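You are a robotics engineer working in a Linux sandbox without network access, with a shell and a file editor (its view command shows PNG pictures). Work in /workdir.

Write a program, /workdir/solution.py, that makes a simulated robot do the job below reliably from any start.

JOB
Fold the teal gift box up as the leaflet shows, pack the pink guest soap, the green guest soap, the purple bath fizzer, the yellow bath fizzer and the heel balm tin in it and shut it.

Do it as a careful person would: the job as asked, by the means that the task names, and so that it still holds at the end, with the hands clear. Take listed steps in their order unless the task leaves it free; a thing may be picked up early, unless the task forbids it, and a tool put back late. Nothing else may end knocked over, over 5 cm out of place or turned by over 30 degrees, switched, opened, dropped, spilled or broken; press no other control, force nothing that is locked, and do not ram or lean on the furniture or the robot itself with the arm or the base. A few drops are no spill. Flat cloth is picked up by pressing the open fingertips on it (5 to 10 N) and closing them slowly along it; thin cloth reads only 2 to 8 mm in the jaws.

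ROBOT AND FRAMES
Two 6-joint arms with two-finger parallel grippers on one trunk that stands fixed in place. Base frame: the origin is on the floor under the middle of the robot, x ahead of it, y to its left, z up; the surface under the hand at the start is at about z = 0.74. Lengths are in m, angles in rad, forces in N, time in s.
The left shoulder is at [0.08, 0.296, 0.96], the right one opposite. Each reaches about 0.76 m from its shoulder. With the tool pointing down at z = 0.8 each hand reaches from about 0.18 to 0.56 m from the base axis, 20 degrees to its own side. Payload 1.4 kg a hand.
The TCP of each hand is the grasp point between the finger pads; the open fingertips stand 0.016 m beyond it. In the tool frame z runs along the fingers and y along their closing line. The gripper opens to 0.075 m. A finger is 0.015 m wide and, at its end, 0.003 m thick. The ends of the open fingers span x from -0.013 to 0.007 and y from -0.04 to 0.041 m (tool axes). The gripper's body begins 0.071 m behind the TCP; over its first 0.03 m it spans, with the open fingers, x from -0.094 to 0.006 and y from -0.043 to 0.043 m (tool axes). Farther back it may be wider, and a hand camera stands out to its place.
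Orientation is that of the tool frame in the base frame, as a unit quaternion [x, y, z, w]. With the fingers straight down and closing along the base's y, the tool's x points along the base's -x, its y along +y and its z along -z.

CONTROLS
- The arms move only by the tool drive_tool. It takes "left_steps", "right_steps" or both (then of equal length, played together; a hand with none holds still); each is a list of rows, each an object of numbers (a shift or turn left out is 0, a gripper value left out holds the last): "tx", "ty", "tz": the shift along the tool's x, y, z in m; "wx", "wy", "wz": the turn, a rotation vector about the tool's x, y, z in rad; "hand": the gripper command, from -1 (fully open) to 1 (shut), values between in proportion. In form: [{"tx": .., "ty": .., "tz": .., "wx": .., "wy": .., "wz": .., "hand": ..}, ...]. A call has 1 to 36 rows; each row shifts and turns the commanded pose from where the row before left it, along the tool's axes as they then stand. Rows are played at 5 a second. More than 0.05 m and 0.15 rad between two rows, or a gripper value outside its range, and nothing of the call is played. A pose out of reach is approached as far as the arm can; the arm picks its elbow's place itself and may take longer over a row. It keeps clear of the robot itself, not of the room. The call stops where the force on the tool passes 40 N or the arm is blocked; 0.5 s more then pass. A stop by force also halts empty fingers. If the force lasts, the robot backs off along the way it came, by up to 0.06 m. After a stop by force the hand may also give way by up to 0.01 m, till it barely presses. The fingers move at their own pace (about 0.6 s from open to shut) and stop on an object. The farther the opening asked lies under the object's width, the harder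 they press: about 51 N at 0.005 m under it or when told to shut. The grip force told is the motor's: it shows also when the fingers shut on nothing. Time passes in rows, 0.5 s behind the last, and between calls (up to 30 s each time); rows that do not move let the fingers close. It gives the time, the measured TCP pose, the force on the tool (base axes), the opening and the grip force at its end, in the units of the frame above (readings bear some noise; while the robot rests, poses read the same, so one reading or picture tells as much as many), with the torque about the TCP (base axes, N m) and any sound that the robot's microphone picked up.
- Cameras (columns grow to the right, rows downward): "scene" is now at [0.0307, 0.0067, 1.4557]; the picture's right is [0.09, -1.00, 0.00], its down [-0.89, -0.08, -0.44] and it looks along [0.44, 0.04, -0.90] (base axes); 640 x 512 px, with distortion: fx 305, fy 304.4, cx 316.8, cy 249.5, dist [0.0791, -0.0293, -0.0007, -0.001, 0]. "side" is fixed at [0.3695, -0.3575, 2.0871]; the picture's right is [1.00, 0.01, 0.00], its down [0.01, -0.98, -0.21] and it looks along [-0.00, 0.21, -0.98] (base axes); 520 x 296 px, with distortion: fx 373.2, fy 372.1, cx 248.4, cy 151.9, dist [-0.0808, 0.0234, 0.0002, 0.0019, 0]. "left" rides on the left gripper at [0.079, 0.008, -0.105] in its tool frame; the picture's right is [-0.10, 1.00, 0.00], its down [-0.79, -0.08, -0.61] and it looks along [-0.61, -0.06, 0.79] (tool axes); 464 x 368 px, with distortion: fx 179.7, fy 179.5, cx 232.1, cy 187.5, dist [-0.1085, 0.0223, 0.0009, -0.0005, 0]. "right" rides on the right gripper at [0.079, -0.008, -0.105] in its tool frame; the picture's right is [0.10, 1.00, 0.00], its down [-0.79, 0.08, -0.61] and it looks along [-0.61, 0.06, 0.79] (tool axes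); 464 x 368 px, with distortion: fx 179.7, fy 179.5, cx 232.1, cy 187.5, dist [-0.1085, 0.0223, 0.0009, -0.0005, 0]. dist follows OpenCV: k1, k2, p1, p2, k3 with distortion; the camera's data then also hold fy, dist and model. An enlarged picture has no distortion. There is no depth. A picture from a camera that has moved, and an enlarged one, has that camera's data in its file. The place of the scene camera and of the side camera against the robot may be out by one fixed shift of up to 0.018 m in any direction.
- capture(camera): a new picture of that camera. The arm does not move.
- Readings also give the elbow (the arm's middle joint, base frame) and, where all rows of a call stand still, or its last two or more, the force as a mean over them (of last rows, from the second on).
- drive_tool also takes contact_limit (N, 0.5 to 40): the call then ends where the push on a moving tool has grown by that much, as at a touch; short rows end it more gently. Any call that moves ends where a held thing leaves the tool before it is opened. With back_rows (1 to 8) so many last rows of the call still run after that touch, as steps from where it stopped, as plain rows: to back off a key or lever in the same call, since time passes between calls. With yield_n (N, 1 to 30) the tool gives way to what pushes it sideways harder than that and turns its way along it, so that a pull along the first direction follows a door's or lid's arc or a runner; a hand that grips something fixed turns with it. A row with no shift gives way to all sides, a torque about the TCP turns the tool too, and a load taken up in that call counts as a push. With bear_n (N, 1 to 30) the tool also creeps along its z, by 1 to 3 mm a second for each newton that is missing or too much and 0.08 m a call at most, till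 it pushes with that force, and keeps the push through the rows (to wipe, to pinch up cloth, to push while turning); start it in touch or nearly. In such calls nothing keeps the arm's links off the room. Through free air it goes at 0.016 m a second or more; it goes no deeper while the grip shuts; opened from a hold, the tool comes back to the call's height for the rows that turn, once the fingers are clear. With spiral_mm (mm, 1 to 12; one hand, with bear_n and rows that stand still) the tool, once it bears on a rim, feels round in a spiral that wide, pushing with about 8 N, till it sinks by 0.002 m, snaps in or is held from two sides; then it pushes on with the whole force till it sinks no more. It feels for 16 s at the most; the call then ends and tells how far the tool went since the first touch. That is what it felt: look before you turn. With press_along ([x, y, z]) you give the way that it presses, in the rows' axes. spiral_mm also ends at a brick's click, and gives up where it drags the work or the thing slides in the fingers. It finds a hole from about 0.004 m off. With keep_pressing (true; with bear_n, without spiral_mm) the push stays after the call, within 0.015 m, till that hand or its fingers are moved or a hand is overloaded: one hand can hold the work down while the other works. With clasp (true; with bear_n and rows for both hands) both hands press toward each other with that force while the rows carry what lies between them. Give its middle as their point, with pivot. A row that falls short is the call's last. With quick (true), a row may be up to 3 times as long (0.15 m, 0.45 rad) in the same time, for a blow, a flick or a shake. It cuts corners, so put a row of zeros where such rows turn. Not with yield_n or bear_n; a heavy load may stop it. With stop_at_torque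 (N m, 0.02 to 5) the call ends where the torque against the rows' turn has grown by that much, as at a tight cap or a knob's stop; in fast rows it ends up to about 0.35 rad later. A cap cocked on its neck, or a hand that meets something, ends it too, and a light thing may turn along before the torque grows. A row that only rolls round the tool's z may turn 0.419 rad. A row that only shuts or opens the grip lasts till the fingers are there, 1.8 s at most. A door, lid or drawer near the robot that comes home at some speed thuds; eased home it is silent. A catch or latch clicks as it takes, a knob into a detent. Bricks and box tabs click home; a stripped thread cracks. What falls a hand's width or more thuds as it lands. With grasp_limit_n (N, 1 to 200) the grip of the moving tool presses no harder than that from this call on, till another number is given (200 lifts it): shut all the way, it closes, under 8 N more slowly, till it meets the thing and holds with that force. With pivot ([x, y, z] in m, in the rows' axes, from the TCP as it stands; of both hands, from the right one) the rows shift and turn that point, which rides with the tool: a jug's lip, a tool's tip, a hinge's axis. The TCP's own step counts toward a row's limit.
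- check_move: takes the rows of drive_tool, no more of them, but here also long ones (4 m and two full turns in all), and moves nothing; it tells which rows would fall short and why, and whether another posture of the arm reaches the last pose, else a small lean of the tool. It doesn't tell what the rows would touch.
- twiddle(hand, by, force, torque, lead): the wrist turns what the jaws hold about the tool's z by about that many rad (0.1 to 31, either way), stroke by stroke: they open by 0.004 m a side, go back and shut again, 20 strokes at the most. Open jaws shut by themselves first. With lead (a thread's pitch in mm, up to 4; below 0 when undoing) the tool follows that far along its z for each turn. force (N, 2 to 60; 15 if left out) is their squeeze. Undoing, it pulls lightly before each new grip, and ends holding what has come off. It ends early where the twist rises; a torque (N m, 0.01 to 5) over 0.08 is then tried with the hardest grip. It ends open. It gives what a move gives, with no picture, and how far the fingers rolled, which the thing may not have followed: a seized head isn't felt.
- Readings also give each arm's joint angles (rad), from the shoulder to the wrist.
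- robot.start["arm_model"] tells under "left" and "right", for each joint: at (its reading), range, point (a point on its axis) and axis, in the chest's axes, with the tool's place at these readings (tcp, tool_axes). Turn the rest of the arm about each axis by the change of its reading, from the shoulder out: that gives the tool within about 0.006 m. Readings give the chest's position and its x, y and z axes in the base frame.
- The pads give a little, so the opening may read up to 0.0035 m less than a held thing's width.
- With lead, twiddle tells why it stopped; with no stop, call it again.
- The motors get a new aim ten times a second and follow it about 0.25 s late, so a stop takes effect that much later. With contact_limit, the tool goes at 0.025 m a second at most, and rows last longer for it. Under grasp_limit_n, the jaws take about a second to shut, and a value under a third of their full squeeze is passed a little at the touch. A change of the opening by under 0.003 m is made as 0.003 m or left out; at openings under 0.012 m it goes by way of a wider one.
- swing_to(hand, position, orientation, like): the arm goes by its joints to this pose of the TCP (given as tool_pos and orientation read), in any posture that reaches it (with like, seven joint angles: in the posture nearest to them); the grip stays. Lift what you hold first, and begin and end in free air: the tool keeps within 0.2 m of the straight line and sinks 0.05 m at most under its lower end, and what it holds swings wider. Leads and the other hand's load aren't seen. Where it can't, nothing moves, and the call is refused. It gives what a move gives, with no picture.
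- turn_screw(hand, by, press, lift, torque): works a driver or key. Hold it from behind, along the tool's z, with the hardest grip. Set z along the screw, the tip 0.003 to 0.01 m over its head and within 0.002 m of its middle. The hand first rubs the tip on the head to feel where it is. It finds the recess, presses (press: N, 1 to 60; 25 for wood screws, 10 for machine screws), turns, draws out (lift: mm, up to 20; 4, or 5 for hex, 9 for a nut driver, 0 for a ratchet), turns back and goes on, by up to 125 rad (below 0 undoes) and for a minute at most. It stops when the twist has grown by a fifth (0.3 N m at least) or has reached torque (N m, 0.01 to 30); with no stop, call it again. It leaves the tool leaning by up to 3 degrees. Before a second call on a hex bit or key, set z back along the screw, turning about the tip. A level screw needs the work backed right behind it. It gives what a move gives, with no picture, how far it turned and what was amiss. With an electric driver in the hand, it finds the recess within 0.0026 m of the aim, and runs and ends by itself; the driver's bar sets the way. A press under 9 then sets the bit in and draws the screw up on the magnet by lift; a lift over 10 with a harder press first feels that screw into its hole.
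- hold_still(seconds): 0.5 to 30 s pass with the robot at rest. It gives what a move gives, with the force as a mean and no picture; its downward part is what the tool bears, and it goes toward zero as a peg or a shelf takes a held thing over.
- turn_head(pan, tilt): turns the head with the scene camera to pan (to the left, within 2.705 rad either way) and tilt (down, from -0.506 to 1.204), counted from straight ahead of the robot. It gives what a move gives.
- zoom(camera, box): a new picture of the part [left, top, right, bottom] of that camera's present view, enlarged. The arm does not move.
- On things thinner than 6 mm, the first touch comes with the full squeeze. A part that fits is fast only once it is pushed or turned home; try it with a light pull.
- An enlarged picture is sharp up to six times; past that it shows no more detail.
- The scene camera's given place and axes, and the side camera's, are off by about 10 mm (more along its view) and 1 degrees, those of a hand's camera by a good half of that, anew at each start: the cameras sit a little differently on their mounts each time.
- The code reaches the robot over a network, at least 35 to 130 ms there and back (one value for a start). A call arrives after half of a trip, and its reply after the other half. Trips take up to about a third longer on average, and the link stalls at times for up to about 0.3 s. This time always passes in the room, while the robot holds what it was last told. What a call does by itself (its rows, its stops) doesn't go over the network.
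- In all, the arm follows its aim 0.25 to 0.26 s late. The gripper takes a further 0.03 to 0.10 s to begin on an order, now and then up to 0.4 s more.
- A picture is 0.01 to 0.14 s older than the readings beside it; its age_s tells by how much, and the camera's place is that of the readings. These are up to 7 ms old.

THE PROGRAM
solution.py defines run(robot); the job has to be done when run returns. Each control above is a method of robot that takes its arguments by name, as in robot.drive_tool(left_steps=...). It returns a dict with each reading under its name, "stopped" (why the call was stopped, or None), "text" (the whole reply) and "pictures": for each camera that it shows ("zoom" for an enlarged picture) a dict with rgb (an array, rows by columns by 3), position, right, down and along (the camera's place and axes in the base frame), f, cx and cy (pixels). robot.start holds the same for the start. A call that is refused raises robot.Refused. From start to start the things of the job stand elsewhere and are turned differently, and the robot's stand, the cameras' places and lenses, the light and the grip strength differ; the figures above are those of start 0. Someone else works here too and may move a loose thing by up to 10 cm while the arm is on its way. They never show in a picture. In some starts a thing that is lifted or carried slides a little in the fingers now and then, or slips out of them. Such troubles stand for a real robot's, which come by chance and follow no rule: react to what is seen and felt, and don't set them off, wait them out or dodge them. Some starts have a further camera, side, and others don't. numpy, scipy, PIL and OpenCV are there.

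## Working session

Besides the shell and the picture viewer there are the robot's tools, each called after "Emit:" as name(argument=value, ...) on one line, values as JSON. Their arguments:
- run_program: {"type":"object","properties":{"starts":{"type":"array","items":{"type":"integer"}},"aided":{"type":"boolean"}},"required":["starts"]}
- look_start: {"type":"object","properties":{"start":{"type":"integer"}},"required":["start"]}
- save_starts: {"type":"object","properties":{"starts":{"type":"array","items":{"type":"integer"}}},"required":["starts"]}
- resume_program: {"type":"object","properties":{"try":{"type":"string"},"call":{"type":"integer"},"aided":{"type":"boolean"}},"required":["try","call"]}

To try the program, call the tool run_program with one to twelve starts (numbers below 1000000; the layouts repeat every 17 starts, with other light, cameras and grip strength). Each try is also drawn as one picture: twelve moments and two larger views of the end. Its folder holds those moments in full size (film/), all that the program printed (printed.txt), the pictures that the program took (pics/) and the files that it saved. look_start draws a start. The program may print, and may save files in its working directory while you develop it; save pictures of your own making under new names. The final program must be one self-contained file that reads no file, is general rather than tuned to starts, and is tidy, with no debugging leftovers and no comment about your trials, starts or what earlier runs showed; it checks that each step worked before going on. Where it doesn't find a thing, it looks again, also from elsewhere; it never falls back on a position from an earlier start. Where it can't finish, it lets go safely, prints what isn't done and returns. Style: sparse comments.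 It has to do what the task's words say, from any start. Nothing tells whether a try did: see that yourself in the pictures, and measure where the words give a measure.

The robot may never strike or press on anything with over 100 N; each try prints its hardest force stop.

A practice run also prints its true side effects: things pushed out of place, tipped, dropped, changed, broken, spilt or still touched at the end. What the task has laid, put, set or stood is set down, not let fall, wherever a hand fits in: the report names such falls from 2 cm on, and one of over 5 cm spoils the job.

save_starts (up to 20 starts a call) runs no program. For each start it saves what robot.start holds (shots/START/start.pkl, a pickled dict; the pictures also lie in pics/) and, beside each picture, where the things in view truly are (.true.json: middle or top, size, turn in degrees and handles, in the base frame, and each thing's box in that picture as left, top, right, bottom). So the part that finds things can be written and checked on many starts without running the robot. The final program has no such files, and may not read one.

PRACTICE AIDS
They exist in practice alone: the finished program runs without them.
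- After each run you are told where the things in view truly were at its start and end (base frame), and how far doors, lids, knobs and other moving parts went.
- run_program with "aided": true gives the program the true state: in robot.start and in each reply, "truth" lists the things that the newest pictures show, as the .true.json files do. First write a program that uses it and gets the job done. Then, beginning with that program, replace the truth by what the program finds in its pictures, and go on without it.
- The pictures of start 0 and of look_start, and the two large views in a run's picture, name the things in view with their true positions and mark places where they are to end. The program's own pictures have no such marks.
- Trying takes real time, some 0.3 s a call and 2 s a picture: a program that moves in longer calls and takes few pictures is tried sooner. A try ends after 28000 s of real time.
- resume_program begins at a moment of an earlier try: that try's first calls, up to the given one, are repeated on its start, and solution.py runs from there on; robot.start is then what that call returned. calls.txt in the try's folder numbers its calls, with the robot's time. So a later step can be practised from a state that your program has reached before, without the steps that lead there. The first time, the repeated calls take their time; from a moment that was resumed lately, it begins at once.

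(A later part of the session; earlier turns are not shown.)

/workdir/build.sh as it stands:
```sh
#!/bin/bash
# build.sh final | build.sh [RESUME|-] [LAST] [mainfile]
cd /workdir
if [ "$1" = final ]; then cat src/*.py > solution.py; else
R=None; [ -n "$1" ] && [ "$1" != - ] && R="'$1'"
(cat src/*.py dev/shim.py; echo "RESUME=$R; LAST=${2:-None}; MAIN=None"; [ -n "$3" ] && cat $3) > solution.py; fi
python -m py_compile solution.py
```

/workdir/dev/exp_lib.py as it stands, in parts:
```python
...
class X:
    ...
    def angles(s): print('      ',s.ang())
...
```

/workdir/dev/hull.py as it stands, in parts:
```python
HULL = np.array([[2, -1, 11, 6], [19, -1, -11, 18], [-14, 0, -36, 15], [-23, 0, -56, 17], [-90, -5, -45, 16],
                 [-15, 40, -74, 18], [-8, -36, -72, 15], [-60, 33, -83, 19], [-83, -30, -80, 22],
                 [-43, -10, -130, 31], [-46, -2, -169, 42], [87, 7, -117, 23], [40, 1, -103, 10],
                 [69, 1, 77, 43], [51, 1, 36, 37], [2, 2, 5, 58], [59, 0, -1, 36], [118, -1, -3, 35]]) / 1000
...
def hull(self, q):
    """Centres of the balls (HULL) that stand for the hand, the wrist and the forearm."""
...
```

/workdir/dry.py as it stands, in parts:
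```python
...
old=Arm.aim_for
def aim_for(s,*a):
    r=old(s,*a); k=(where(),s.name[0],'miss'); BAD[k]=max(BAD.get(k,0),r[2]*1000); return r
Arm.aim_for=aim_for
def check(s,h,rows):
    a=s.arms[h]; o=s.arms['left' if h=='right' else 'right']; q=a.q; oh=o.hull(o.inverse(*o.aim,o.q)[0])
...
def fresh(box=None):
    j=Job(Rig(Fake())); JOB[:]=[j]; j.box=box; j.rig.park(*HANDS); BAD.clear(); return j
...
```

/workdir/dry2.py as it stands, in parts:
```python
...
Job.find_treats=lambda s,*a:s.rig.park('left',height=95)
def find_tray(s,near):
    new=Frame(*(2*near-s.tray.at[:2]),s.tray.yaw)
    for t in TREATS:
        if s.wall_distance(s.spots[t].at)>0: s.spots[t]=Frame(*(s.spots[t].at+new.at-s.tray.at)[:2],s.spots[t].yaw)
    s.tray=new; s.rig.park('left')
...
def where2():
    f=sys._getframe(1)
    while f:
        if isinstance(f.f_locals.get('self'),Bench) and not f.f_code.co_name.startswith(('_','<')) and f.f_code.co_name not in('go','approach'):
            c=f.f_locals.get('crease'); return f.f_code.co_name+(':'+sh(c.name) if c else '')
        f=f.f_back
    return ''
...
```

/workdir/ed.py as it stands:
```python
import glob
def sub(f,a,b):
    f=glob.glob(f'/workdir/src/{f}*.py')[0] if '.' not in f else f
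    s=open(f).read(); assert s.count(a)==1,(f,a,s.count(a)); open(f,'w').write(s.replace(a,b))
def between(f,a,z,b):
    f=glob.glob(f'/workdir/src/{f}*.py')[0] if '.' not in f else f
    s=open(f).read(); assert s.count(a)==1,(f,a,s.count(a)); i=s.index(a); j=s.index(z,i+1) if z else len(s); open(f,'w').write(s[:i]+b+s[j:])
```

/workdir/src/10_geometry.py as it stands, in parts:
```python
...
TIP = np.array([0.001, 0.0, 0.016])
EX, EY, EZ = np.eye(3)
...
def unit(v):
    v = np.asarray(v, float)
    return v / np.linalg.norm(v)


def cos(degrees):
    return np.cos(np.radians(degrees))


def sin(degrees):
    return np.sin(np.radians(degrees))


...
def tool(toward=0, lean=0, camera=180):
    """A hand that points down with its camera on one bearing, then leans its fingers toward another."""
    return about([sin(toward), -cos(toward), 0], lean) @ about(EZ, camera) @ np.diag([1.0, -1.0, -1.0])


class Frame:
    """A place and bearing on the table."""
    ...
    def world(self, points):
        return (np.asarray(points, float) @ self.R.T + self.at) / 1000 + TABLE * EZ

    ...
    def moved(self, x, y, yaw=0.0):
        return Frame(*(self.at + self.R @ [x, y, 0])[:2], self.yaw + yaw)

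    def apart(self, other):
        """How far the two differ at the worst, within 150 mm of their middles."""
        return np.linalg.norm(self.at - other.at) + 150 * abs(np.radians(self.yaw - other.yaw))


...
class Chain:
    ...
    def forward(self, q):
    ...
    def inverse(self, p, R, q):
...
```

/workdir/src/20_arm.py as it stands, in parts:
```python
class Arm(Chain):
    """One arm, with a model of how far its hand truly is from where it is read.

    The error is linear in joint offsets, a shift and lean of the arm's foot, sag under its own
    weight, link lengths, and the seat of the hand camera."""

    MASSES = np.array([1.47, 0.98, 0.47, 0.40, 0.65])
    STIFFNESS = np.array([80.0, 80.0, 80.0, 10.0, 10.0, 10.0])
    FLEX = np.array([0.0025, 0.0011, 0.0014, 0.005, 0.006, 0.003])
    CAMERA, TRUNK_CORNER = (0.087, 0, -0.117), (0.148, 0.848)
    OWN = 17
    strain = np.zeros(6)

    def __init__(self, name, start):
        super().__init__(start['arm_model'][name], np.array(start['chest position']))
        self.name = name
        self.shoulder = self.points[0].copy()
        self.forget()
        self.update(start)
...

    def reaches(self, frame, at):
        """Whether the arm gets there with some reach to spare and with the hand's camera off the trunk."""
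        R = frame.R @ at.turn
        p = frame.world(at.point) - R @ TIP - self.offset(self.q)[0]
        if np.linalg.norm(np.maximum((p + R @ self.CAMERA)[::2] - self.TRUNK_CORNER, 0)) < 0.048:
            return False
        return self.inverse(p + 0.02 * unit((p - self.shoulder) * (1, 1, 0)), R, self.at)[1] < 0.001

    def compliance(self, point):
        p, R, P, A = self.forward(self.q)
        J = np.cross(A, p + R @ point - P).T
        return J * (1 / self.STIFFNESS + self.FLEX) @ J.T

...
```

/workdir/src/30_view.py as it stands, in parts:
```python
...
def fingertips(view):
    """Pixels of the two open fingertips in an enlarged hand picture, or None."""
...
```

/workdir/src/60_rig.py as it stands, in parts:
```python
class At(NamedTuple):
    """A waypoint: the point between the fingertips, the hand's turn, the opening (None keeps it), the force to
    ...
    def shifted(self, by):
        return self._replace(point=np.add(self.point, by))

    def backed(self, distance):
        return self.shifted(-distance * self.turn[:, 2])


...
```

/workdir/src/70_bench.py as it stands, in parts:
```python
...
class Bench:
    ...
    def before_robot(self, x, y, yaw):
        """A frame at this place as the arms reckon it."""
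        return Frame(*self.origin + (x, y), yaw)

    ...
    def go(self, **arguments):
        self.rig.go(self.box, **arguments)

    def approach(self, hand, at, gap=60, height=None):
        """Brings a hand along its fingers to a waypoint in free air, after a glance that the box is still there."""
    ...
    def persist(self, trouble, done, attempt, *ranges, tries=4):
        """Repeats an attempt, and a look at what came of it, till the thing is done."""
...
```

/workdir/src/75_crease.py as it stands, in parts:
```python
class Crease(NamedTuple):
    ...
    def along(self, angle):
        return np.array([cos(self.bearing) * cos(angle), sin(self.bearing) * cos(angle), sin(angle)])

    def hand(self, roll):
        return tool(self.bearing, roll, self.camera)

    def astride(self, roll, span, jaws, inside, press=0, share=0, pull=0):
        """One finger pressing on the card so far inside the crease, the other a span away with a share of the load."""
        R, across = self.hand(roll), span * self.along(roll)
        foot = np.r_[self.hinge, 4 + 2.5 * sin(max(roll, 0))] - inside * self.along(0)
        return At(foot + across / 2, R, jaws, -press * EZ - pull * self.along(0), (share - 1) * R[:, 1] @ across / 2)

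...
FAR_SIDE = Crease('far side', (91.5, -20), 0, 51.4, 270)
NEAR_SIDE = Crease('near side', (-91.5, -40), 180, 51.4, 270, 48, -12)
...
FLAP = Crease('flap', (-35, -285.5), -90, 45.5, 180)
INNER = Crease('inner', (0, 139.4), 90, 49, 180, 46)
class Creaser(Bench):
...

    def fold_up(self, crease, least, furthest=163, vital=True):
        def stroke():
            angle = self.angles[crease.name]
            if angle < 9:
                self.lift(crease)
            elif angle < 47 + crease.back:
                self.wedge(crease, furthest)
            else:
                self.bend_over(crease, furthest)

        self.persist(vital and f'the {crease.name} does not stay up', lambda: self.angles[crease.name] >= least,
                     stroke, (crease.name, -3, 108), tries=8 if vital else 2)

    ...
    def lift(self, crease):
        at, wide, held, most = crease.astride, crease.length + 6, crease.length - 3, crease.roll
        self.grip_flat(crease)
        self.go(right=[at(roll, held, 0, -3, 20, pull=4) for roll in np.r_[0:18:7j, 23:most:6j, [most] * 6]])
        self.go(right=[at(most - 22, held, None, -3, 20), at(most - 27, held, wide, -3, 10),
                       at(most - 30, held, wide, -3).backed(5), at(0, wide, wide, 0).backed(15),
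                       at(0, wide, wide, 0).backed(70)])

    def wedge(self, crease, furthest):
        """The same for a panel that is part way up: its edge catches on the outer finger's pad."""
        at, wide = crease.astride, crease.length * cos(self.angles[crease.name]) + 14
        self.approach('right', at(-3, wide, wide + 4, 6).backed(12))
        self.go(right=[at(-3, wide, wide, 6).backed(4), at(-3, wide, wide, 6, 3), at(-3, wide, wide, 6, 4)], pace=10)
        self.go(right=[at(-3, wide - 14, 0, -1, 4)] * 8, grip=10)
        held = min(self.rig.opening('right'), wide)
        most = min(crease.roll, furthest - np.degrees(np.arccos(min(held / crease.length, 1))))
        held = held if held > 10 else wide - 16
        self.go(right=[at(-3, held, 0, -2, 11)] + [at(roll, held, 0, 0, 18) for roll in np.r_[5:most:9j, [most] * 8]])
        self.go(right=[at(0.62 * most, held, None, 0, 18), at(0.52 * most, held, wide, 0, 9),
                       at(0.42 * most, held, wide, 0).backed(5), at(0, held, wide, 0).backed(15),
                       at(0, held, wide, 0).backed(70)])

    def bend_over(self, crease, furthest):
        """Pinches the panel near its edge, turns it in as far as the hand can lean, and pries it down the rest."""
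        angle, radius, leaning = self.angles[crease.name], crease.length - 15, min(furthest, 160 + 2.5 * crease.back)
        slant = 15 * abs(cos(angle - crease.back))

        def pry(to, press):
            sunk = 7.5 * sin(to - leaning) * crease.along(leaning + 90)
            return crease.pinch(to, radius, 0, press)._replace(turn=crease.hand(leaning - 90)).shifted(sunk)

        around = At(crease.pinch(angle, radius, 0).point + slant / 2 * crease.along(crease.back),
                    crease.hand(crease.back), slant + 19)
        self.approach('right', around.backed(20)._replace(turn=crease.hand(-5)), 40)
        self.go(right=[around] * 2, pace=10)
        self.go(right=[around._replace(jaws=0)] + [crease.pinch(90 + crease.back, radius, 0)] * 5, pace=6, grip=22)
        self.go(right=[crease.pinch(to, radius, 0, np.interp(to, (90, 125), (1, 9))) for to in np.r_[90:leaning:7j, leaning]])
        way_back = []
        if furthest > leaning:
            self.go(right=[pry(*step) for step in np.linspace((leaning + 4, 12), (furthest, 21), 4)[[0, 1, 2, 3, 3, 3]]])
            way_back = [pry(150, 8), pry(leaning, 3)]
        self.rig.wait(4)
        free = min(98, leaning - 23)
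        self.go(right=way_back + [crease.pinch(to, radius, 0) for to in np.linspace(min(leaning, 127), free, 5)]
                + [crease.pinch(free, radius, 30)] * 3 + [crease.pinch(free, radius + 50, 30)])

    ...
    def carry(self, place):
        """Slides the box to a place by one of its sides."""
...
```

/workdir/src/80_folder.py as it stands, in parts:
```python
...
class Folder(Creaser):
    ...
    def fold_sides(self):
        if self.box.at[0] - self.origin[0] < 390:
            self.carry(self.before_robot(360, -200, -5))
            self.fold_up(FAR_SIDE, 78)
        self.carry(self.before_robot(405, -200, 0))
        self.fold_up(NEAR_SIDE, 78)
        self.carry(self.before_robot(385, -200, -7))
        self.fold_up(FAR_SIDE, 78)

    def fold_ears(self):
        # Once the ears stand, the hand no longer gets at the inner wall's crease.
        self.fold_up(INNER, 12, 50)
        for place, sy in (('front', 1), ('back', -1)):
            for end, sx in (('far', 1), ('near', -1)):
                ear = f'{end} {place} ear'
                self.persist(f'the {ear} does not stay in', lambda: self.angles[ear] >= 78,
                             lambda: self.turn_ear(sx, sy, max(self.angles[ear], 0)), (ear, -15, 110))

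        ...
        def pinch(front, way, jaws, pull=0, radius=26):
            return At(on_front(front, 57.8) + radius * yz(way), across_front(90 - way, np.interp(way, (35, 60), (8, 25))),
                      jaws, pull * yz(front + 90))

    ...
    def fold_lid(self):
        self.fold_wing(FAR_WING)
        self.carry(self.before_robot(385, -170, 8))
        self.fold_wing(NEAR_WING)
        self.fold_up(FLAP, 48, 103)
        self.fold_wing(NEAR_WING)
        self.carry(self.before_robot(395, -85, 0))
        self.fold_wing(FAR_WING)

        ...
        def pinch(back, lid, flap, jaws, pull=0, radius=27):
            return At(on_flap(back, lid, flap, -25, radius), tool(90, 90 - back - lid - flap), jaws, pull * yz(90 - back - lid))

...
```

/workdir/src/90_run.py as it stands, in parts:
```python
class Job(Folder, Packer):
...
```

```bash
cd /workdir && for s in 1 3 6; do sed -n '/MARK 2/,$p' runs/088_start$s/trace.txt | cut -c1-150 | sed -n '2,12p'; done; python - <<'EOF'
import pickle,numpy as np
L=pickle.load(open('runs/088_start1/log.pkl','rb')); last=None
for e in L:
    for t in e['r'].get('truth') or []:
        if t['name'].startswith('green') and t['centre']!=last: last=t['centre']; print(e['n'],last,e['pose']['left'][0].round(2),e['pose']['right'][0].round(2))
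EOF
```

```text
#69 approach  r -125,-40,75 e=-1,0,1 F=2,-1,-1 w=57.1/0  
#70 approach zoom    glance=0.000
#71 approach  r -118,-41,15 e=2,-1,1 F=0,-0,1 w=57.1/0  
#72 approach  r -122,-41,14 e=-2,-1,0 F=0,-0,-1 w=57.1/0  
#73 approach  r -119,-41,14 e=1,-1,0 F=2,1,-2 w=57.1/0  
#74 grip_flat  r -121,-41,4 e=-2,-1,2 F=3,1,20 w=56.6/0  
#75 grip_flat  r -120,-41,4 e=-1,-1,1 F=-2,2,20 w=46.8/14 [426,-320,-2 t0]  
#76 slide  r -120,-40,6 e=-3,0,2 F=-2,0,6 w=22.7/2 [438,-322,-3 t0]  
#77 slide  r -122,-44,65 e=-3,-4,-3 F=1,-0,-0 w=59.1/0 [456,-309,-7 t0]  
#78 look zoom   
   fit 462,-308,-7 moved[  53.8 -105.3   -7. ] err[0.2 0.5 0.2] mis=0.000 d=0.3 
#63 approach  r 124,-19,75 e=-1,1,1 F=-1,-1,0 w=57.1/0  
#64 approach zoom    glance=0.000
#65 approach  r 120,-19,16 e=-0,1,2 F=0,0,1 w=57.1/0  
#66 approach  r 118,-20,14 e=-2,0,-0 F=-1,-0,1 w=57.1/0  
#67 approach  r 119,-20,13 e=-1,0,-1 F=0,-0,-0 w=57.1/0  
#68 grip_flat  r 122,-18,5 e=2,2,3 F=-2,0,23 w=56.4/0  
#69 grip_flat  r 121,-18,5 e=3,2,2 F=4,-0,22 w=47.2/16 [301,-210,-3 t0]  
#70 slide  r 122,-18,5 e=5,2,2 F=-3,-2,3 w=30.4/0 [293,-210,-3 t0]  
#71 slide  r 115,-16,60 e=-4,4,-8 F=3,1,-1 w=59.4/0 [290,-208,-2 t0]  
#72 look zoom   
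   fit 314,-232,-2 moved[-66.4 -13.7   3.1] err[-0.6  0.7  0.6] mis=0.000 d=0.3 
#63 approach  r -126,-39,74 e=-2,1,0 F=-0,1,1 w=56.9/0  
#64 approach zoom    glance=0.001
#65 approach  r -120,-39,16 e=0,1,2 F=-2,-1,1 w=56.9/0  
#66 approach  r -122,-39,13 e=-2,1,-1 F=0,-1,-0 w=56.9/0  
#67 approach  r -121,-39,14 e=-1,1,-0 F=1,-1,0 w=56.9/0  
#68 grip_flat  r -120,-37,7 e=-1,3,5 F=1,-1,23 w=56.7/0  
#69 grip_flat  r -121,-37,6 e=-3,3,4 F=-7,-0,24 w=45.0/15 [483,-113,21 t0]  
#70 slide  r -117,-39,6 e=-1,1,3 F=-4,-1,6 w=27.0/0 [493,-111,22 t0]  
#71 slide  r -121,-42,65 e=-2,-2,-3 F=0,0,-1 w=59.3/0 [485,-115,22 t0]  
#72 look zoom   
   fit 482,-128,22 moved[80.4 81.3 21.7] err[-0.1  0.6 -0.6] mis=0.000 d=0.3 
1 [0.516, 0.061, 0.753] [0.3  0.35 0.96] [ 0.37 -0.28  0.95]
62 [0.543, 0.047, 0.753] [0.46 0.1  0.79] [ 0.3  -0.58  0.95]
64 [0.543, 0.046, 0.753] [0.46 0.1  0.76] [ 0.3  -0.58  0.95]
65 [0.479, 0.115, 0.753] [0.39 0.19 0.82] [ 0.3  -0.58  0.95]
```

```bash
cd /workdir; python - <<'EOF'
from ed import *
between('75','    def grip_flat','        self.go(right=[at(roll, held, 0, -3, 20, pull=4)','''    def lift(self, crease):
        """Grips the flat panel between its edge and the groove of its crease, and rolls the hand."""
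        at, wide, held, most = crease.astride, crease.length + 6, crease.length - 3, crease.roll
        self.approach('right', at(-4, wide, wide, 1).backed(12))
        self.go(right=[at(-4, wide, wide, 1)] + [at(-4, wide, wide, 1, 20, 0.7)] * 2, pace=5)
        self.go(right=[at(-4, held + 2, 0, -1, 20, 0.7)] * 4 + [at(-3, held + 1, 0, -2, 20, 0.3, 4)], grip=18)
''')
between('75','    def carry(self',None,'''    def carry(self, place):
        """Slides the box to a place: by a side wall that is up, or else under the open fingertips."""
        def by_wall():
            wall = walls[-int(self.box.at[0] - self.origin[0] > 410)]
            held, free = wall.pinch(85, 25, 0), wall.pinch(85, 25, 30)
            self.approach('right', free.backed(35), 30)
            self.go(right=[free] + [held] * 6, grip=20)
            self.box = place
            self.go(right=[held] * 2 + [free] * 3 + [free.backed(65)], pace=12, swing=0.06)

        def by_pressing():
            def at(press):
                return At((0, -40, 3), tool(camera=200), 70, -press * EZ)

            self.approach('right', at(0).backed(10))
            self.go(right=[at(0), at(12)], pace=5)
            self.box = place
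            self.go(right=[at(press) for press in (12, 12, 10, 8, 6, 5, 4, 3, 2, 0)], pace=8, swing=0.04)
            self.go(right=[at(0).backed(70)])

        walls = [wall for wall in (FAR_SIDE, NEAR_SIDE) if self.angles[wall.name] > 70]
        self.persist('the box does not come along', lambda: self.box.apart(place) < 22, by_wall if walls else by_pressing)
''')
EOF
./build.sh; python dry2.py 3 6 9; ./build.sh 088_start6/mark_62
```

```text
3 380,130,6 722s 
6 492,179,0 718s 
9 492,229,0 719s 
```

Emit:
resume_program(try="088_start6", call=62, aided=true)

```text
start 6: the program ran to its end; ended at 147 s after 36 calls; force stops 0; side effects: none; picture: runs/089_start6/film.png
truly, at the start (base frame, m): teal gift box middle [0.485, -0.113, 0.741], turned -159.0 degrees; pink guest soap middle [0.41, 0.22, 0.753], turned -87.0 degrees; teal gift box inside top [0.486, -0.114, 0.743], turned -159.0 degrees; green guest soap middle [0.492, 0.138, 0.753], turned -87.0 degrees; purple bath fizzer middle [0.41, 0.138, 0.753], turned -90.0 degrees; yellow bath fizzer middle [0.492, 0.22, 0.753], turned -90.0 degrees; heel balm tin middle [0.572, 0.18, 0.753], turned -90.0 degrees; teal gift box right front ear middle [0.337, -0.055, 0.741], turned to -0.0 degrees (shut 90.0, open 0.0); teal gift box right side middle [0.376, -0.155, 0.741], turned to 0.0 degrees (shut 90.0, open 0.0); teal gift box front wall middle [0.446, -0.013, 0.741], turned to -0.0 degrees (shut 90.0, open 0.0); teal gift box wall top middle [0.436, 0.014, 0.741], turned to -0.0 degrees (shut 90.0, open 0.0); teal gift box inner wall middle [0.425, 0.04, 0.741], turned to -0.0 degrees (shut 90.0, open 0.0); soap tray middle [0.49, 0.18, 0.745], turned -90.0 degrees;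 teal gift box right back ear middle [0.415, -0.255, 0.741], turned to 0.0 degrees (shut 90.0, open 0.0); teal gift box back wall middle [0.524, -0.213, 0.741], turned to -0.0 degrees (shut 90.0, open 0.0); teal gift box left front ear middle [0.555, 0.03, 0.741], turned to -0.0 degrees (shut 90.0, open 0.0)
truly, at the end (base frame, m): teal gift box middle [0.432, -0.175, 0.742], turned -161.0 degrees; pink guest soap middle [0.41, 0.22, 0.753], turned -87.0 degrees; teal gift box inside top [0.432, -0.177, 0.743], turned -161.0 degrees; green guest soap middle [0.492, 0.138, 0.753], turned -87.0 degrees; purple bath fizzer middle [0.41, 0.138, 0.753], turned -90.0 degrees; yellow bath fizzer middle [0.492, 0.22, 0.753], turned -90.0 degrees; heel balm tin middle [0.572, 0.18, 0.753], turned -90.0 degrees; teal gift box back wall middle [0.467, -0.276, 0.742], turned to 0.0 degrees (shut 90.0, open 0.0); teal gift box right side middle [0.321, -0.214, 0.742], turned to 0.0 degrees (shut 90.0, open 0.0); teal gift box right back ear middle [0.357, -0.314, 0.742], turned to 0.0 degrees (shut 90.0, open 0.0); teal gift box front wall middle [0.396, -0.074, 0.742], turned to 0.0 degrees (shut 90.0, open 0.0); teal gift box right front ear middle [0.286, -0.112, 0.742], turned to 0.0 degrees (shut 90.0, open 0.0); teal gift box left side middle [0.542, -0.136, 0.742], turned to 0.0 degrees (shut 90.0, open 0.0); teal gift box lid middle [0.501, -0.373, 0.741], turned to -0.0 degrees (shut 90.0, open 0.0); teal gift box left back ear middle [0.578, -0.237, 0.742], turned to 0.0 degrees (shut 90.0, open 0.0); teal gift box right lid wing middle [0.402, -0.411, 0.742], turned to 0.0 degrees (shut 90.0, open 0.0)
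truly, parts that move: teal gift box right front ear turns from 90 (shut) to 0 (open) degrees: -0 at the start, -0 to -0 on the way, 0 at the end; teal gift box right side turns from 90 (shut) to 0 (open) degrees: 0 at the start, 0 to 0 on the way, 0 at the end; teal gift box front wall turns from 90 (shut) to 0 (open) degrees: -0 at the start, -0 to -0 on the way, 0 at the end; teal gift box wall top turns from 90 (shut) to 0 (open) degrees: -0 at the start, -0 to -0 on the way, 0 at the end; teal gift box inner wall turns from 90 (shut) to 0 (open) degrees: -0 at the start, -0 to -0 on the way, -0 at the end; teal gift box right back ear turns from 90 (shut) to 0 (open) degrees: 0 at the start, 0 to 0 on the way, 0 at the end; teal gift box back wall turns from 90 (shut) to 0 (open) degrees: -0 at the start, -0 to -0 on the way, 0 at the end; teal gift box left front ear turns from 90 (shut) to 0 (open) degrees: -0 at the start, -0 to -0 on the way, 0 at the end
GAVE UP 98 Stuck('the box does not come along')
```

```bash
cd /workdir && grep -v approach runs/089_start6/trace.txt | cut -c1-150 | head -22; sed -n 1,200p runs/010_start0/solution.py | tail -1 >/dev/null; grep -n "drag\|shift" runs/010_start0/printed.txt | head -5
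```

```text
#68 by_pressing  r -0,-37,7 e=-0,3,4 F=-7,-2,15 w=69.9/0  
#69 by_pressing  r 6,-35,5 e=6,5,2 F=0,-1,0 w=69.9/0 [446,-164,20 t0]  
#70 by_pressing  r -3,-38,68 e=-3,2,-5 F=0,1,-2 w=69.9/0  
#71 look zoom   
   fit 443,-178,20 moved[41.2 31.2 20. ] err[-0.6 -0.3 -0.4] mis=0.000 d=0.2 
#77 by_pressing  r 1,-39,7 e=1,1,4 F=-4,-1,14 w=69.9/0  
#78 by_pressing  r 7,-34,6 e=7,6,3 F=1,-0,1 w=69.9/0 [438,-171,20 t0]  
#79 by_pressing  r -3,-36,69 e=-3,4,-4 F=4,1,-1 w=69.9/0  
#80 look zoom   
   fit 435,-185,20 moved[33.6 24.3 19.6] err[-0.2 -0.1 -0.7] mis=0.000 d=0.2 
#86 by_pressing  r 2,-38,7 e=2,2,4 F=3,-1,13 w=69.7/0  
#87 by_pressing  r 7,-34,6 e=7,6,3 F=-2,-0,1 w=69.9/0 [434,-174,19 t0]  
#88 by_pressing  r -3,-36,69 e=-3,4,-4 F=2,-0,-1 w=69.9/0  
#89 look zoom   
   fit 431,-188,20 moved[29.7 21.1 19.5] err[-0.2 -0.3  0.2] mis=0.000 d=0.2 
#95 by_pressing  r 2,-38,7 e=2,2,4 F=1,0,17 w=69.7/0  
#96 by_pressing  r 6,-35,6 e=6,5,3 F=2,1,1 w=69.9/0 [432,-175,19 t0]  
#97 by_pressing  r -3,-37,68 e=-3,3,-5 F=-2,-1,-1 w=69.9/0  
#98 look zoom   
   fit 429,-189,19 moved[27.3 19.9 19.4] err[-0.6 -0.5  0. ] mis=0.000 d=0.2 
GAVE UP Stuck('the box does not come along')
```

```bash
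cd /workdir; python - <<'EOF'
from ed import *
between('75','    def carry(self',None,'''    def carry(self, place):
        """Slides the box to a place by a side wall that is up."""
        def slide():
            walls = [wall for wall in (FAR_SIDE, NEAR_SIDE) if self.angles[wall.name] > 45]
            wall = walls[-int(self.box.at[0] - self.origin[0] > 410)]
            held, free = wall.pinch(85, 25, 0), wall.pinch(85, 25, 30 + max(80 - self.angles[wall.name], 0))
            self.approach('right', free.backed(35), 30)
            self.go(right=[free] + [held] * 6, grip=25)
            self.box = place
            self.go(right=[held] * 2 + [free] * 3 + [free.backed(65)], pace=12, swing=0.06)

        self.persist('the box does not come along', lambda: self.box.apart(place) < 22, slide)
''')
between('75','    def fold_up(self','    def lift','''    def fold_up(self, crease, least, wanted=0, furthest=163):
        def stroke():
            angle = self.angles[crease.name]
            if angle < 9:
                self.lift(crease)
            elif angle < 47 + crease.back:
                self.wedge(crease, furthest)
            else:
                self.bend_over(crease, furthest)

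        span = crease.name, -3, 108
        self.persist(f'the {crease.name} does not stay up', lambda: self.angles[crease.name] >= least, stroke, span, tries=8)
        self.persist(None, lambda: self.angles[crease.name] >= wanted, stroke, span, tries=1)

    def most_roll(self, most, waypoint):
        arm = self.rig.arms['right']
        return next((roll for roll in np.arange(most, 20, -2) if arm.reaches(self.box, waypoint(roll))), min(most, 20))

''')
sub('75',"""        at, wide, held, most = crease.astride, crease.length + 6, crease.length - 3, crease.roll
""","""        at, wide, held = crease.astride, crease.length + 6, crease.length - 3
        most = self.most_roll(crease.roll, lambda roll: at(roll, held, 0, -3, 20, pull=4))
""")
sub('75',"""[at(most - 22, held, None, -3, 20), at(most - 27, held, wide, -3, 10),
                       at(most - 30, held, wide, -3)""","""[at(0.56 * most, held, None, -3, 20), at(0.46 * most, held, wide, -3, 10),
                       at(0.4 * most, held, wide, -3)""")
sub('75',"""        held = held if held > 10 else wide - 16
""","""        held = held if held > 10 else wide - 16
        most = self.most_roll(most, lambda roll: at(roll, held, 0, 0, 18))
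""")
sub('75',"""        angle, radius, leaning = self.angles[crease.name], crease.length - 15, min(furthest, 160 + 2.5 * crease.back)
""","""        angle, radius = self.angles[crease.name], crease.length - 15
        leaning = 90 + self.most_roll(min(furthest - 90, 70 + 2.5 * crease.back), lambda roll: crease.pinch(90 + roll, radius, 0, 21))
        furthest = min(furthest, leaning + 33)
""")
sub('75',"way_back = [pry(150, 8), pry(leaning, 3)]","way_back = [pry((leaning + furthest) / 2, 8), pry(leaning, 3)]")
between('80','        if self.box.at[0] - self.origin[0] < 390','    def fold_ears','''        self.fold_up(NEAR_SIDE if self.box.moved(*NEAR_SIDE.hinge).at[0] - self.origin[0] > 305 else FAR_SIDE, 62)
        if self.angles['near side'] < 82:
            self.carry(self.before_robot(405, -200, 0))
            self.fold_up(NEAR_SIDE, 76, 82)
        self.carry(self.before_robot(385, -200, -7))
        self.fold_up(FAR_SIDE, 76, 82)

''')
sub('80',"self.fold_up(INNER, 12, 50)","self.fold_up(INNER, 12, furthest=50)")
sub('80',"self.fold_up(FLAP, 48, 103)","self.fold_up(FLAP, 48, furthest=103)")
between('20','    def reaches','    def compliance','''    def reaches(self, frame, at):
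        """Whether the arm gets there with some reach to spare and with its wrist and camera off the trunk."""
        R, strain = frame.R @ at.turn, self.strain
        (p, R), q, _ = self.aim_for(frame.world(at.point) - R @ TIP, R, self.at, frame.R @ at.push, TIP + at.finger / 1000 * EY)
        self.strain = strain
        q = self.inverse(p, R, q)[0]
        for middle, radius in ((p + R @ self.CAMERA, 0.048), (self.forward(q)[2][3], 0.083)):
            if np.linalg.norm(np.maximum(middle[::2] - self.TRUNK_CORNER, 0)) < radius:
                return False
        return self.inverse(p + 0.015 * unit((p - self.shoulder) * (1, 1, 0)), R, q)[1] < 0.001

''')
sub('dry.py',"def aim_for(s,*a):\n    r=old(s,*a);","def aim_for(s,*a):\n    r=old(s,*a)\n    if sys._getframe(1).f_code.co_name=='reaches': return r\n   ")
sub('dry2.py',"def find_tray(","_m=Job.most_roll\ndef _mr(s,m,w):\n    r=_m(s,m,w)\n    if r<m: print(f'{where2()}{m:.0f}>{r:.0f}',end=' ')\n    return r\nJob.most_roll=_mr\ndef find_tray(")
EOF
./build.sh;  (python dry2.py 0 1 2 3 4 5 6 7 8 > /tmp/a.txt 2>&1 & python dry2.py 9 10 11 12 13 14 15 16 >/tmp/b.txt 2>&1; wait); cat /tmp/a.txt /tmp/b.txt
```

```text
0 392,179,0 712s 
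1 517,20,2 746s 
2 392,129,0 702s 
lift:fs55>51 wedge:fs55>51 3 380,130,6 713s bend_over:fs.r.trunk=16
4 392,129,0 702s 
5 536,50,5 742s lift:ns.r.miss=7 wedge:ns.r.miss=13 bend_over:ns.r.miss=14
lift:ns48>38 wedge:ns48>36 bend_over:ns40>28 6 492,179,0 708s lift:ns.r.miss=44 wedge:ns.r.miss=30 bend_over:ns.r.miss=58
lift:ns48>44 wedge:ns48>42 bend_over:ns40>34 7 492,179,0 707s lift:ns.r.miss=48 wedge:ns.r.miss=35 bend_over:ns.r.miss=52
8 442,29,0 740s 
lift:ns48>40 wedge:ns48>38 bend_over:ns40>30 9 492,229,0 709s lift:ns.r.miss=38 wedge:ns.r.miss=25 bend_over:ns.r.miss=41
wedge:ns48>46 bend_over:ns40>38 10 477,68,2 739s lift:ns.r.miss=53 wedge:ns.r.miss=40 bend_over:ns.r.miss=52
11 392,229,0 705s 
wedge:ns48>46 bend_over:ns40>38 12 492,79,0 738s lift:ns.r.miss=55 wedge:ns.r.miss=42 bend_over:ns.r.miss=55
lift:fs55>51 wedge:fs55>51 13 342,129,0 713s bend_over:fs.r.trunk=17
14 392,129,0 702s 
15 392,179,0 704s lift:ns.r.miss=4 wedge:ns.r.miss=10 bend_over:ns.r.miss=11
16 390,130,-2 711s 
```

```bash
cd /workdir && cat > /tmp/d3.py <<'EOF'
import sys; sys.path.insert(0,'/workdir')
from dry import *
np.set_printoptions(precision=0)
j=fresh(Frame(466,-238,8)); a=j.rig.arms['right']; print(np.degrees(a.lo),np.degrees(a.hi)); q=a.at
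for roll in (20,30,40,48):
    at=NEAR_SIDE.astride(roll,48,0,-3,20,pull=4); R=j.box.R@at.turn
    aim,q0,m=a.aim_for(j.box.world(at.point)-R@TIP,R,q,j.box.R@at.push,TIP+at.finger/1000*EY); q,m2=a.inverse(*aim,q); print(roll,np.degrees(q0),round(m*1000),np.degrees(q),round(m2*1000),a.reaches(j.box,at))
j.box=Frame(299,-210,-3)
for at in (FAR_SIDE.pinch(135,36,0,9),FAR_SIDE.pinch(163,36,0,21)._replace(turn=FAR_SIDE.hand(45)),FAR_SIDE.pinch(155,36,0,21)._replace(turn=FAR_SIDE.hand(36))):
    R=j.box.R@at.turn; aim,q0,m=a.aim_for(j.box.world(at.point)-R@TIP,R,a.at,j.box.R@at.push); b=a.hull(a.inverse(*aim,q0)[0])
    print(1000*(np.hypot(np.maximum(b[:,0]-0.1475,0),np.maximum(b[:,2]-0.848,0))-HULL[:,3]-0.014))
EOF
python /tmp/d3.py
```

```text
[-148.  -88.    2.  -88.    2. -118.] [173. 118. 175.  88. 178. 118.]
20 [ 10.  40. 104.  55.  89. -88.] 0 [ 10.  44. 105.  41.  85. -91.] 0 True
30 [  9.  49.  91.  70.  89. -89.] 0 [ 10.  53.  91.  51.  85. -92.] 0 True
40 [  9.  60.  76.  84.  89. -89.] 0 [ 10.  64.  76.  62.  86. -93.] 0 True
48 [  9.  69.  61.  88.  89. -89.] 53 [ 10.  74.  59.  78.  86. -93.] 0 True
[158. 132. 123. 110. 115. 131.  73. 120.  68.  45.  27.  71.  89.  88.  85.  37. 115. 173.]
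[ 97.  77.  71.  62.  63.  91.  25.  81.  21.  11.  -5.  39.  52.  53.  52.  13.  96. 155.]
[ 94.  76.  75.  69.  70. 102.  31.  93.  31.  28.  23.  51.  63.  81.  84.  47. 121. 177.]
```

```bash
cd /workdir && python - <<'EOF'
from ed import *
between('20','    def reaches','    def compliance','''    def reaches(self, frame, at):
        """Whether the arm gets there with some reach to spare and with the hand off the trunk."""
        R, strain = frame.R @ at.turn, self.strain
        p = frame.world(at.point) - R @ TIP
        (aim, S), q, _ = self.aim_for(p, R, self.at, frame.R @ at.push, TIP + at.finger / 1000 * EY)
        miss = self.aim_for(p + 0.015 * unit((p - self.shoulder) * (1, 1, 0)), R, q)[2]
        self.strain = strain
        return miss < 0.001 and all(np.linalg.norm(np.maximum((aim + S @ middle)[::2] - self.TRUNK_CORNER, 0)) > radius
                                    for middle, radius in self.BULGES)

''')
sub('20',"    CAMERA, TRUNK_CORNER = (0.087, 0, -0.117), (0.148, 0.848)\n","    BULGES = ((0.087, 0, -0.117), 0.048), ((-0.046, 0, -0.169), 0.068)\n    TRUNK_CORNER = 0.148, 0.848\n")
between('75','        angle, radius = self.angles[crease.name], crease.length - 15','        around = At(','''        angle, radius = self.angles[crease.name], crease.length - 15
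        slant = 15 * abs(cos(angle - crease.back))

        def pry(to, press, roll):
            sunk = 7.5 * sin(to - 90 - roll) * crease.along(180 + roll)
            return crease.pinch(to, radius, 0, press)._replace(turn=crease.hand(roll)).shifted(sunk)

        most = self.most_roll(min(furthest - 90, 70 + 2.5 * crease.back), lambda roll: pry(120 + roll, 21, roll))
        leaning, furthest = 90 + most, min(furthest, 123 + most)
''')
sub('75',"[pry(*step) for","[pry(*step, most) for")
sub('75',"[pry((leaning + furthest) / 2, 8), pry(leaning, 3)]","[pry((leaning + furthest) / 2, 8, most), pry(leaning, 3, most)]")
EOF
./build.sh;  (python dry2.py 1 3 5 6 7 > /tmp/a.txt 2>&1 & python dry2.py 9 10 12 13 15 >/tmp/b.txt 2>&1; wait); cat /tmp/a.txt /tmp/b.txt
```

```text
lift:ns48>46 wedge:ns48>46 bend_over:ns40>38 bend_over:nw40>38 1 517,20,2 746s 
lift:fs55>53 bend_over:fs45>37 bend_over:nw40>38 3 380,130,6 713s wedge:fs.r.trunk=5
lift:ns48>44 wedge:ns48>44 bend_over:ns40>36 bend_over:nw40>38 5 536,50,5 742s 
lift:ns48>30 wedge:ns48>30 bend_over:ns40>22 bend_over:nw40>38 6 492,179,0 707s 
lift:ns48>36 wedge:ns48>36 bend_over:ns40>26 bend_over:nw40>38 7 492,179,0 706s 
lift:ns48>34 wedge:ns48>32 bend_over:ns40>24 bend_over:nw40>38 9 492,229,0 708s 
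lift:ns48>40 wedge:ns48>38 bend_over:ns40>30 bend_over:nw40>38 10 477,68,2 739s 
lift:ns48>40 wedge:ns48>38 bend_over:ns40>30 bend_over:nw40>38 12 492,79,0 737s 
lift:fs55>53 bend_over:fs45>37 bend_over:nw40>38 13 342,129,0 713s lift:fs.r.trunk=3 wedge:fs.r.trunk=8 bend_over:fs.r.trunk=6
lift:ns48>44 wedge:ns48>44 bend_over:ns40>36 bend_over:nw40>38 15 392,179,0 704s 
```

```bash
cd /workdir && sed -i 's/-0.169), 0.068)/-0.169), 0.08)/' src/20_arm.py && ./build.sh && python dry2.py 3 13
```

```text
lift:fs55>47 wedge:fs55>53 bend_over:fs45>35 bend_over:nw40>38 3 380,130,6 713s 
lift:fs55>47 wedge:fs55>53 bend_over:fs45>33 bend_over:nw40>38 13 342,129,0 713s 
```

Emit:
run_program(starts=[1,3,6], aided=true)

```text
start 1: the program ran to its end; ended at 1118 s after 599 calls; force stops 2, the hardest at 40 N; side effects: none; picture: runs/090_start1/film.png
truly, at the start (base frame, m): teal gift box middle [0.427, -0.32, 0.741], turned 178.0 degrees; pink guest soap middle [0.6, -0.019, 0.753], turned 95.0 degrees; teal gift box inside top [0.427, -0.322, 0.743], turned 178.0 degrees; green guest soap middle [0.516, 0.061, 0.753], turned 95.0 degrees; purple bath fizzer middle [0.598, 0.063, 0.753], turned 92.0 degrees; yellow bath fizzer middle [0.518, -0.021, 0.753], turned 92.0 degrees; heel balm tin middle [0.437, 0.017, 0.753], turned 92.0 degrees; teal gift box right side middle [0.31, -0.315, 0.741], turned to 0.0 degrees (shut 90.0, open 0.0); teal gift box right front ear middle [0.315, -0.208, 0.741], turned to -0.0 degrees (shut 90.0, open 0.0); teal gift box front wall middle [0.432, -0.213, 0.741], turned to -0.0 degrees (shut 90.0, open 0.0); teal gift box wall top middle [0.433, -0.184, 0.741], turned to -0.0 degrees (shut 90.0,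 open 0.0); teal gift box inner wall middle [0.434, -0.156, 0.741], turned to -0.0 degrees (shut 90.0, open 0.0); teal gift box right back ear middle [0.306, -0.422, 0.741], turned to 0.0 degrees (shut 90.0, open 0.0); teal gift box back wall middle [0.423, -0.427, 0.741], turned to -0.0 degrees (shut 90.0, open 0.0); teal gift box left side middle [0.544, -0.325, 0.741], turned to 0.0 degrees (shut 90.0, open 0.0); teal gift box left front ear middle [0.548, -0.218, 0.741], turned to -0.0 degrees (shut 90.0, open 0.0)
truly, at the end (base frame, m): teal gift box middle [0.396, -0.166, 0.741], turned -180.0 degrees; pink guest soap middle [0.356, -0.134, 0.752], turned 88.0 degrees; teal gift box inside top [0.396, -0.168, 0.743], turned -180.0 degrees; green guest soap middle [0.43, -0.13, 0.752], turned 94.0 degrees; purple bath fizzer middle [0.391, -0.209, 0.752], turned 89.0 degrees; yellow bath fizzer middle [0.342, -0.196, 0.752], turned 85.0 degrees; heel balm tin middle [0.447, -0.193, 0.752], turned 94.0 degrees; teal gift box right back ear middle [0.333, -0.245, 0.767], turned to 89.5 degrees (shut 90.0, open 0.0); teal gift box back wall middle [0.396, -0.249, 0.767], turned to 87.6 degrees (shut 90.0, open 0.0); teal gift box left back ear middle [0.459, -0.244, 0.767], turned to 89.4 degrees (shut 90.0, open 0.0); teal gift box right lid wing middle [0.311, -0.171, 0.771], turned to 95.7 degrees (shut 90.0, open 0.0); teal gift box lid middle [0.396, -0.173, 0.791], turned to 93.4 degrees (shut 90.0, open 0.0); soap tray middle [0.519, 0.019, 0.745], turned 92.0 degrees; teal gift box right side middle [0.304, -0.167, 0.767], turned to 89.4 degrees (shut 90.0, open 0.0)
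truly, parts that move: teal gift box right side turns from 90 (shut) to 0 (open) degrees: 0 at the start, -0.1 to 138.1 on the way, 89.4 at the end; teal gift box right front ear turns from 90 (shut) to 0 (open) degrees: -0 at the start, -5 to 150.1 on the way, 89.6 at the end; teal gift box front wall turns from 90 (shut) to 0 (open) degrees: -0 at the start, -0.1 to 91.4 on the way, 89.4 at the end; teal gift box wall top turns from 90 (shut) to 0 (open) degrees: -0 at the start, -0.3 to 92.6 on the way, 87.8 at the end; teal gift box inner wall turns from 90 (shut) to 0 (open) degrees: -0 at the start, -0.1 to 106.1 on the way, 91.4 at the end; teal gift box right back ear turns from 90 (shut) to 0 (open) degrees: 0 at the start, -5.1 to 148.7 on the way, 89.5 at the end; teal gift box back wall turns from 90 (shut) to 0 (open) degrees: -0 at the start, -0.1 to 90.5 on the way, 87.6 at the end; teal gift box left side turns from 90 (shut) to 0 (open) degrees: 0 at the start, 0 to 142.9 on the way, 89.5 at the end
1@61 2@67 3@179 4@224 5@266 6@279 7@410 8@437 9@527 10@583 11@599

start 3: the program ran to its end; ended at 1067 s after 554 calls; force stops 0; side effects: none; picture: runs/090_start3/film.png
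truly, at the start (base frame, m): teal gift box middle [0.299, -0.21, 0.741], turned 177.0 degrees; pink guest soap middle [0.466, 0.097, 0.753], turned 99.0 degrees; teal gift box inside top [0.299, -0.212, 0.743], turned 177.0 degrees; green guest soap middle [0.376, 0.17, 0.753], turned 99.0 degrees; purple bath fizzer middle [0.458, 0.179, 0.753], turned 96.0 degrees; yellow bath fizzer middle [0.385, 0.089, 0.753], turned 96.0 degrees; heel balm tin middle [0.301, 0.12, 0.753], turned 96.0 degrees; teal gift box wall top middle [0.307, -0.074, 0.741], turned to -0.0 degrees (shut 90.0, open 0.0); teal gift box front wall middle [0.305, -0.103, 0.741], turned to -0.0 degrees (shut 90.0, open 0.0); teal gift box inner wall middle [0.309, -0.046, 0.741], turned to -0.0 degrees (shut 90.0, open 0.0); teal gift box right front ear middle [0.189, -0.096, 0.741], turned to -0.0 degrees (shut 90.0, open 0.0); soap tray middle [0.383, 0.129, 0.745], turned 96.0 degrees; teal gift box right side middle [0.182, -0.203, 0.741], turned to 0.0 degrees (shut 90.0, open 0.0); teal gift box left front ear middle [0.422, -0.11, 0.741], turned to -0.0 degrees (shut 90.0, open 0.0); teal gift box left side middle [0.416, -0.217, 0.741], turned to 0.0 degrees (shut 90.0, open 0.0); teal gift box back wall middle [0.293, -0.317, 0.741], turned to -0.0 degrees (shut 90.0, open 0.0)
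truly, at the end (base frame, m): teal gift box middle [0.398, -0.089, 0.741], turned -179.0 degrees; pink guest soap middle [0.359, -0.063, 0.752], turned 91.0 degrees; teal gift box inside top [0.398, -0.091, 0.743], turned -179.0 degrees; green guest soap middle [0.434, -0.063, 0.752], turned 91.0 degrees; purple bath fizzer middle [0.396, -0.125, 0.752], turned 97.0 degrees; yellow bath fizzer middle [0.346, -0.118, 0.752], turned 96.0 degrees; heel balm tin middle [0.45, -0.117, 0.752], turned 112.0 degrees; teal gift box wall top middle [0.397, -0.011, 0.793], turned to 88.5 degrees (shut 90.0, open 0.0); teal gift box front wall middle [0.397, -0.008, 0.767], turned to 89.4 degrees (shut 90.0, open 0.0); teal gift box inner wall middle [0.397, -0.015, 0.768], turned to 90.6 degrees (shut 90.0, open 0.0); teal gift box right front ear middle [0.334, -0.012, 0.767], turned to 89.6 degrees (shut 90.0, open 0.0); teal gift box left front ear middle [0.459, -0.01, 0.767], turned to 89.6 degrees (shut 90.0, open 0.0); soap tray middle [0.383, 0.129, 0.745], turned 96.0 degrees; teal gift box right side middle [0.306, -0.09, 0.767], turned to 89.2 degrees (shut 90.0, open 0.0); teal gift box left side middle [0.489, -0.088, 0.767], turned to 90.6 degrees (shut 90.0, open 0.0); teal gift box right back ear middle [0.335, -0.171, 0.767], turned to 85.5 degrees (shut 90.0, open 0.0)
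truly, parts that move: teal gift box wall top turns from 90 (shut) to 0 (open) degrees: -0 at the start, -0.3 to 99.5 on the way, 88.5 at the end; teal gift box front wall turns from 90 (shut) to 0 (open) degrees: -0 at the start, -0.2 to 90.6 on the way, 89.4 at the end; teal gift box inner wall turns from 90 (shut) to 0 (open) degrees: -0 at the start, -0.1 to 104.3 on the way, 90.6 at the end; teal gift box right front ear turns from 90 (shut) to 0 (open) degrees: -0 at the start, -26.6 to 150.7 on the way, 89.6 at the end; teal gift box right side turns from 90 (shut) to 0 (open) degrees: 0 at the start, 0 to 147.9 on the way, 89.2 at the end; teal gift box left front ear turns from 90 (shut) to 0 (open) degrees: -0 at the start, -14 to 150 on the way, 89.6 at the end; teal gift box left side turns from 90 (shut) to 0 (open) degrees: 0 at the start, 0 to 142.9 on the way, 90.6 at the end; teal gift box back wall turns from 90 (shut) to 0 (open) degrees: -0 at the start, -0.3 to 40.8 on the way, 40.8 at the end
1@61 2@62 3@184 4@231 5@282 6@295 7@430 8@456 9@541 GAVE UP 554 Stuck('the box cannot be made out')

start 6: the program ran to its end; ended at 229 s after 139 calls; force stops 1, the hardest at 40 N; side effects: none; picture: runs/090_start6/film.png
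truly, at the start (base frame, m): teal gift box middle [0.485, -0.113, 0.741], turned -159.0 degrees; pink guest soap middle [0.41, 0.22, 0.753], turned -87.0 degrees; teal gift box inside top [0.486, -0.114, 0.743], turned -159.0 degrees; green guest soap middle [0.492, 0.138, 0.753], turned -87.0 degrees; purple bath fizzer middle [0.41, 0.138, 0.753], turned -90.0 degrees; yellow bath fizzer middle [0.492, 0.22, 0.753], turned -90.0 degrees; heel balm tin middle [0.572, 0.18, 0.753], turned -90.0 degrees; teal gift box right front ear middle [0.337, -0.055, 0.741], turned to -0.0 degrees (shut 90.0, open 0.0); teal gift box right side middle [0.376, -0.155, 0.741], turned to 0.0 degrees (shut 90.0, open 0.0); teal gift box front wall middle [0.446, -0.013, 0.741], turned to -0.0 degrees (shut 90.0, open 0.0); teal gift box wall top middle [0.436, 0.014, 0.741], turned to -0.0 degrees (shut 90.0, open 0.0); teal gift box inner wall middle [0.425, 0.04, 0.741], turned to -0.0 degrees (shut 90.0, open 0.0); soap tray middle [0.49, 0.18, 0.745], turned -90.0 degrees; teal gift box right back ear middle [0.415, -0.255, 0.741], turned to 0.0 degrees (shut 90.0, open 0.0); teal gift box back wall middle [0.524, -0.213, 0.741], turned to -0.0 degrees (shut 90.0, open 0.0); teal gift box left front ear middle [0.555, 0.03, 0.741], turned to -0.0 degrees (shut 90.0, open 0.0)
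truly, at the end (base frame, m): teal gift box middle [0.48, -0.114, 0.742], turned -158.0 degrees; pink guest soap middle [0.41, 0.22, 0.753], turned -87.0 degrees; teal gift box inside top [0.48, -0.116, 0.743], turned -158.0 degrees; green guest soap middle [0.492, 0.138, 0.753], turned -87.0 degrees; purple bath fizzer middle [0.41, 0.138, 0.753], turned -90.0 degrees; yellow bath fizzer middle [0.492, 0.22, 0.753], turned -90.0 degrees; heel balm tin middle [0.572, 0.18, 0.753], turned -90.0 degrees; teal gift box right side middle [0.375, -0.157, 0.755], turned to 31.6 degrees (shut 90.0, open 0.0); teal gift box right back ear middle [0.415, -0.256, 0.755], turned to 0.0 degrees (shut 90.0, open 0.0); teal gift box right front ear middle [0.335, -0.057, 0.755], turned to 0.1 degrees (shut 90.0, open 0.0); teal gift box back wall middle [0.52, -0.214, 0.742], turned to 0.0 degrees (shut 90.0, open 0.0); teal gift box right lid wing middle [0.46, -0.351, 0.742], turned to 0.2 degrees (shut 90.0, open 0.0); teal gift box front wall middle [0.44, -0.015, 0.742], turned to 0.0 degrees (shut 90.0, open 0.0); teal gift box wall top middle [0.429, 0.012, 0.742], turned to -0.0 degrees (shut 90.0, open 0.0); teal gift box lid middle [0.558, -0.308, 0.742], turned to -0.0 degrees (shut 90.0, open 0.0); teal gift box inner wall middle [0.418, 0.038, 0.742], turned to -0.0 degrees (shut 90.0, open 0.0)
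truly, parts that move: teal gift box right front ear turns from 90 (shut) to 0 (open) degrees: -0 at the start, -0 to 0.1 on the way, 0.1 at the end; teal gift box right side turns from 90 (shut) to 0 (open) degrees: 0 at the start, 0 to 60.8 on the way, 31.6 at the end; teal gift box front wall turns from 90 (shut) to 0 (open) degrees: -0 at the start, -0 to 0.2 on the way, 0 at the end; teal gift box wall top turns from 90 (shut) to 0 (open) degrees: -0 at the start, -0 to -0 on the way, -0 at the end; teal gift box inner wall turns from 90 (shut) to 0 (open) degrees: -0 at the start, -0 to -0 on the way, -0 at the end; teal gift box right back ear turns from 90 (shut) to 0 (open) degrees: 0 at the start, 0 to 0 on the way, 0 at the end; teal gift box back wall turns from 90 (shut) to 0 (open) degrees: -0 at the start, -0 to -0 on the way, 0 at the end; teal gift box left front ear turns from 90 (shut) to 0 (open) degrees: -0 at the start, -0 to -0 on the way, -0 at the end
1@61 2@62 GAVE UP 139 Stuck('the near side does not stay up')
```

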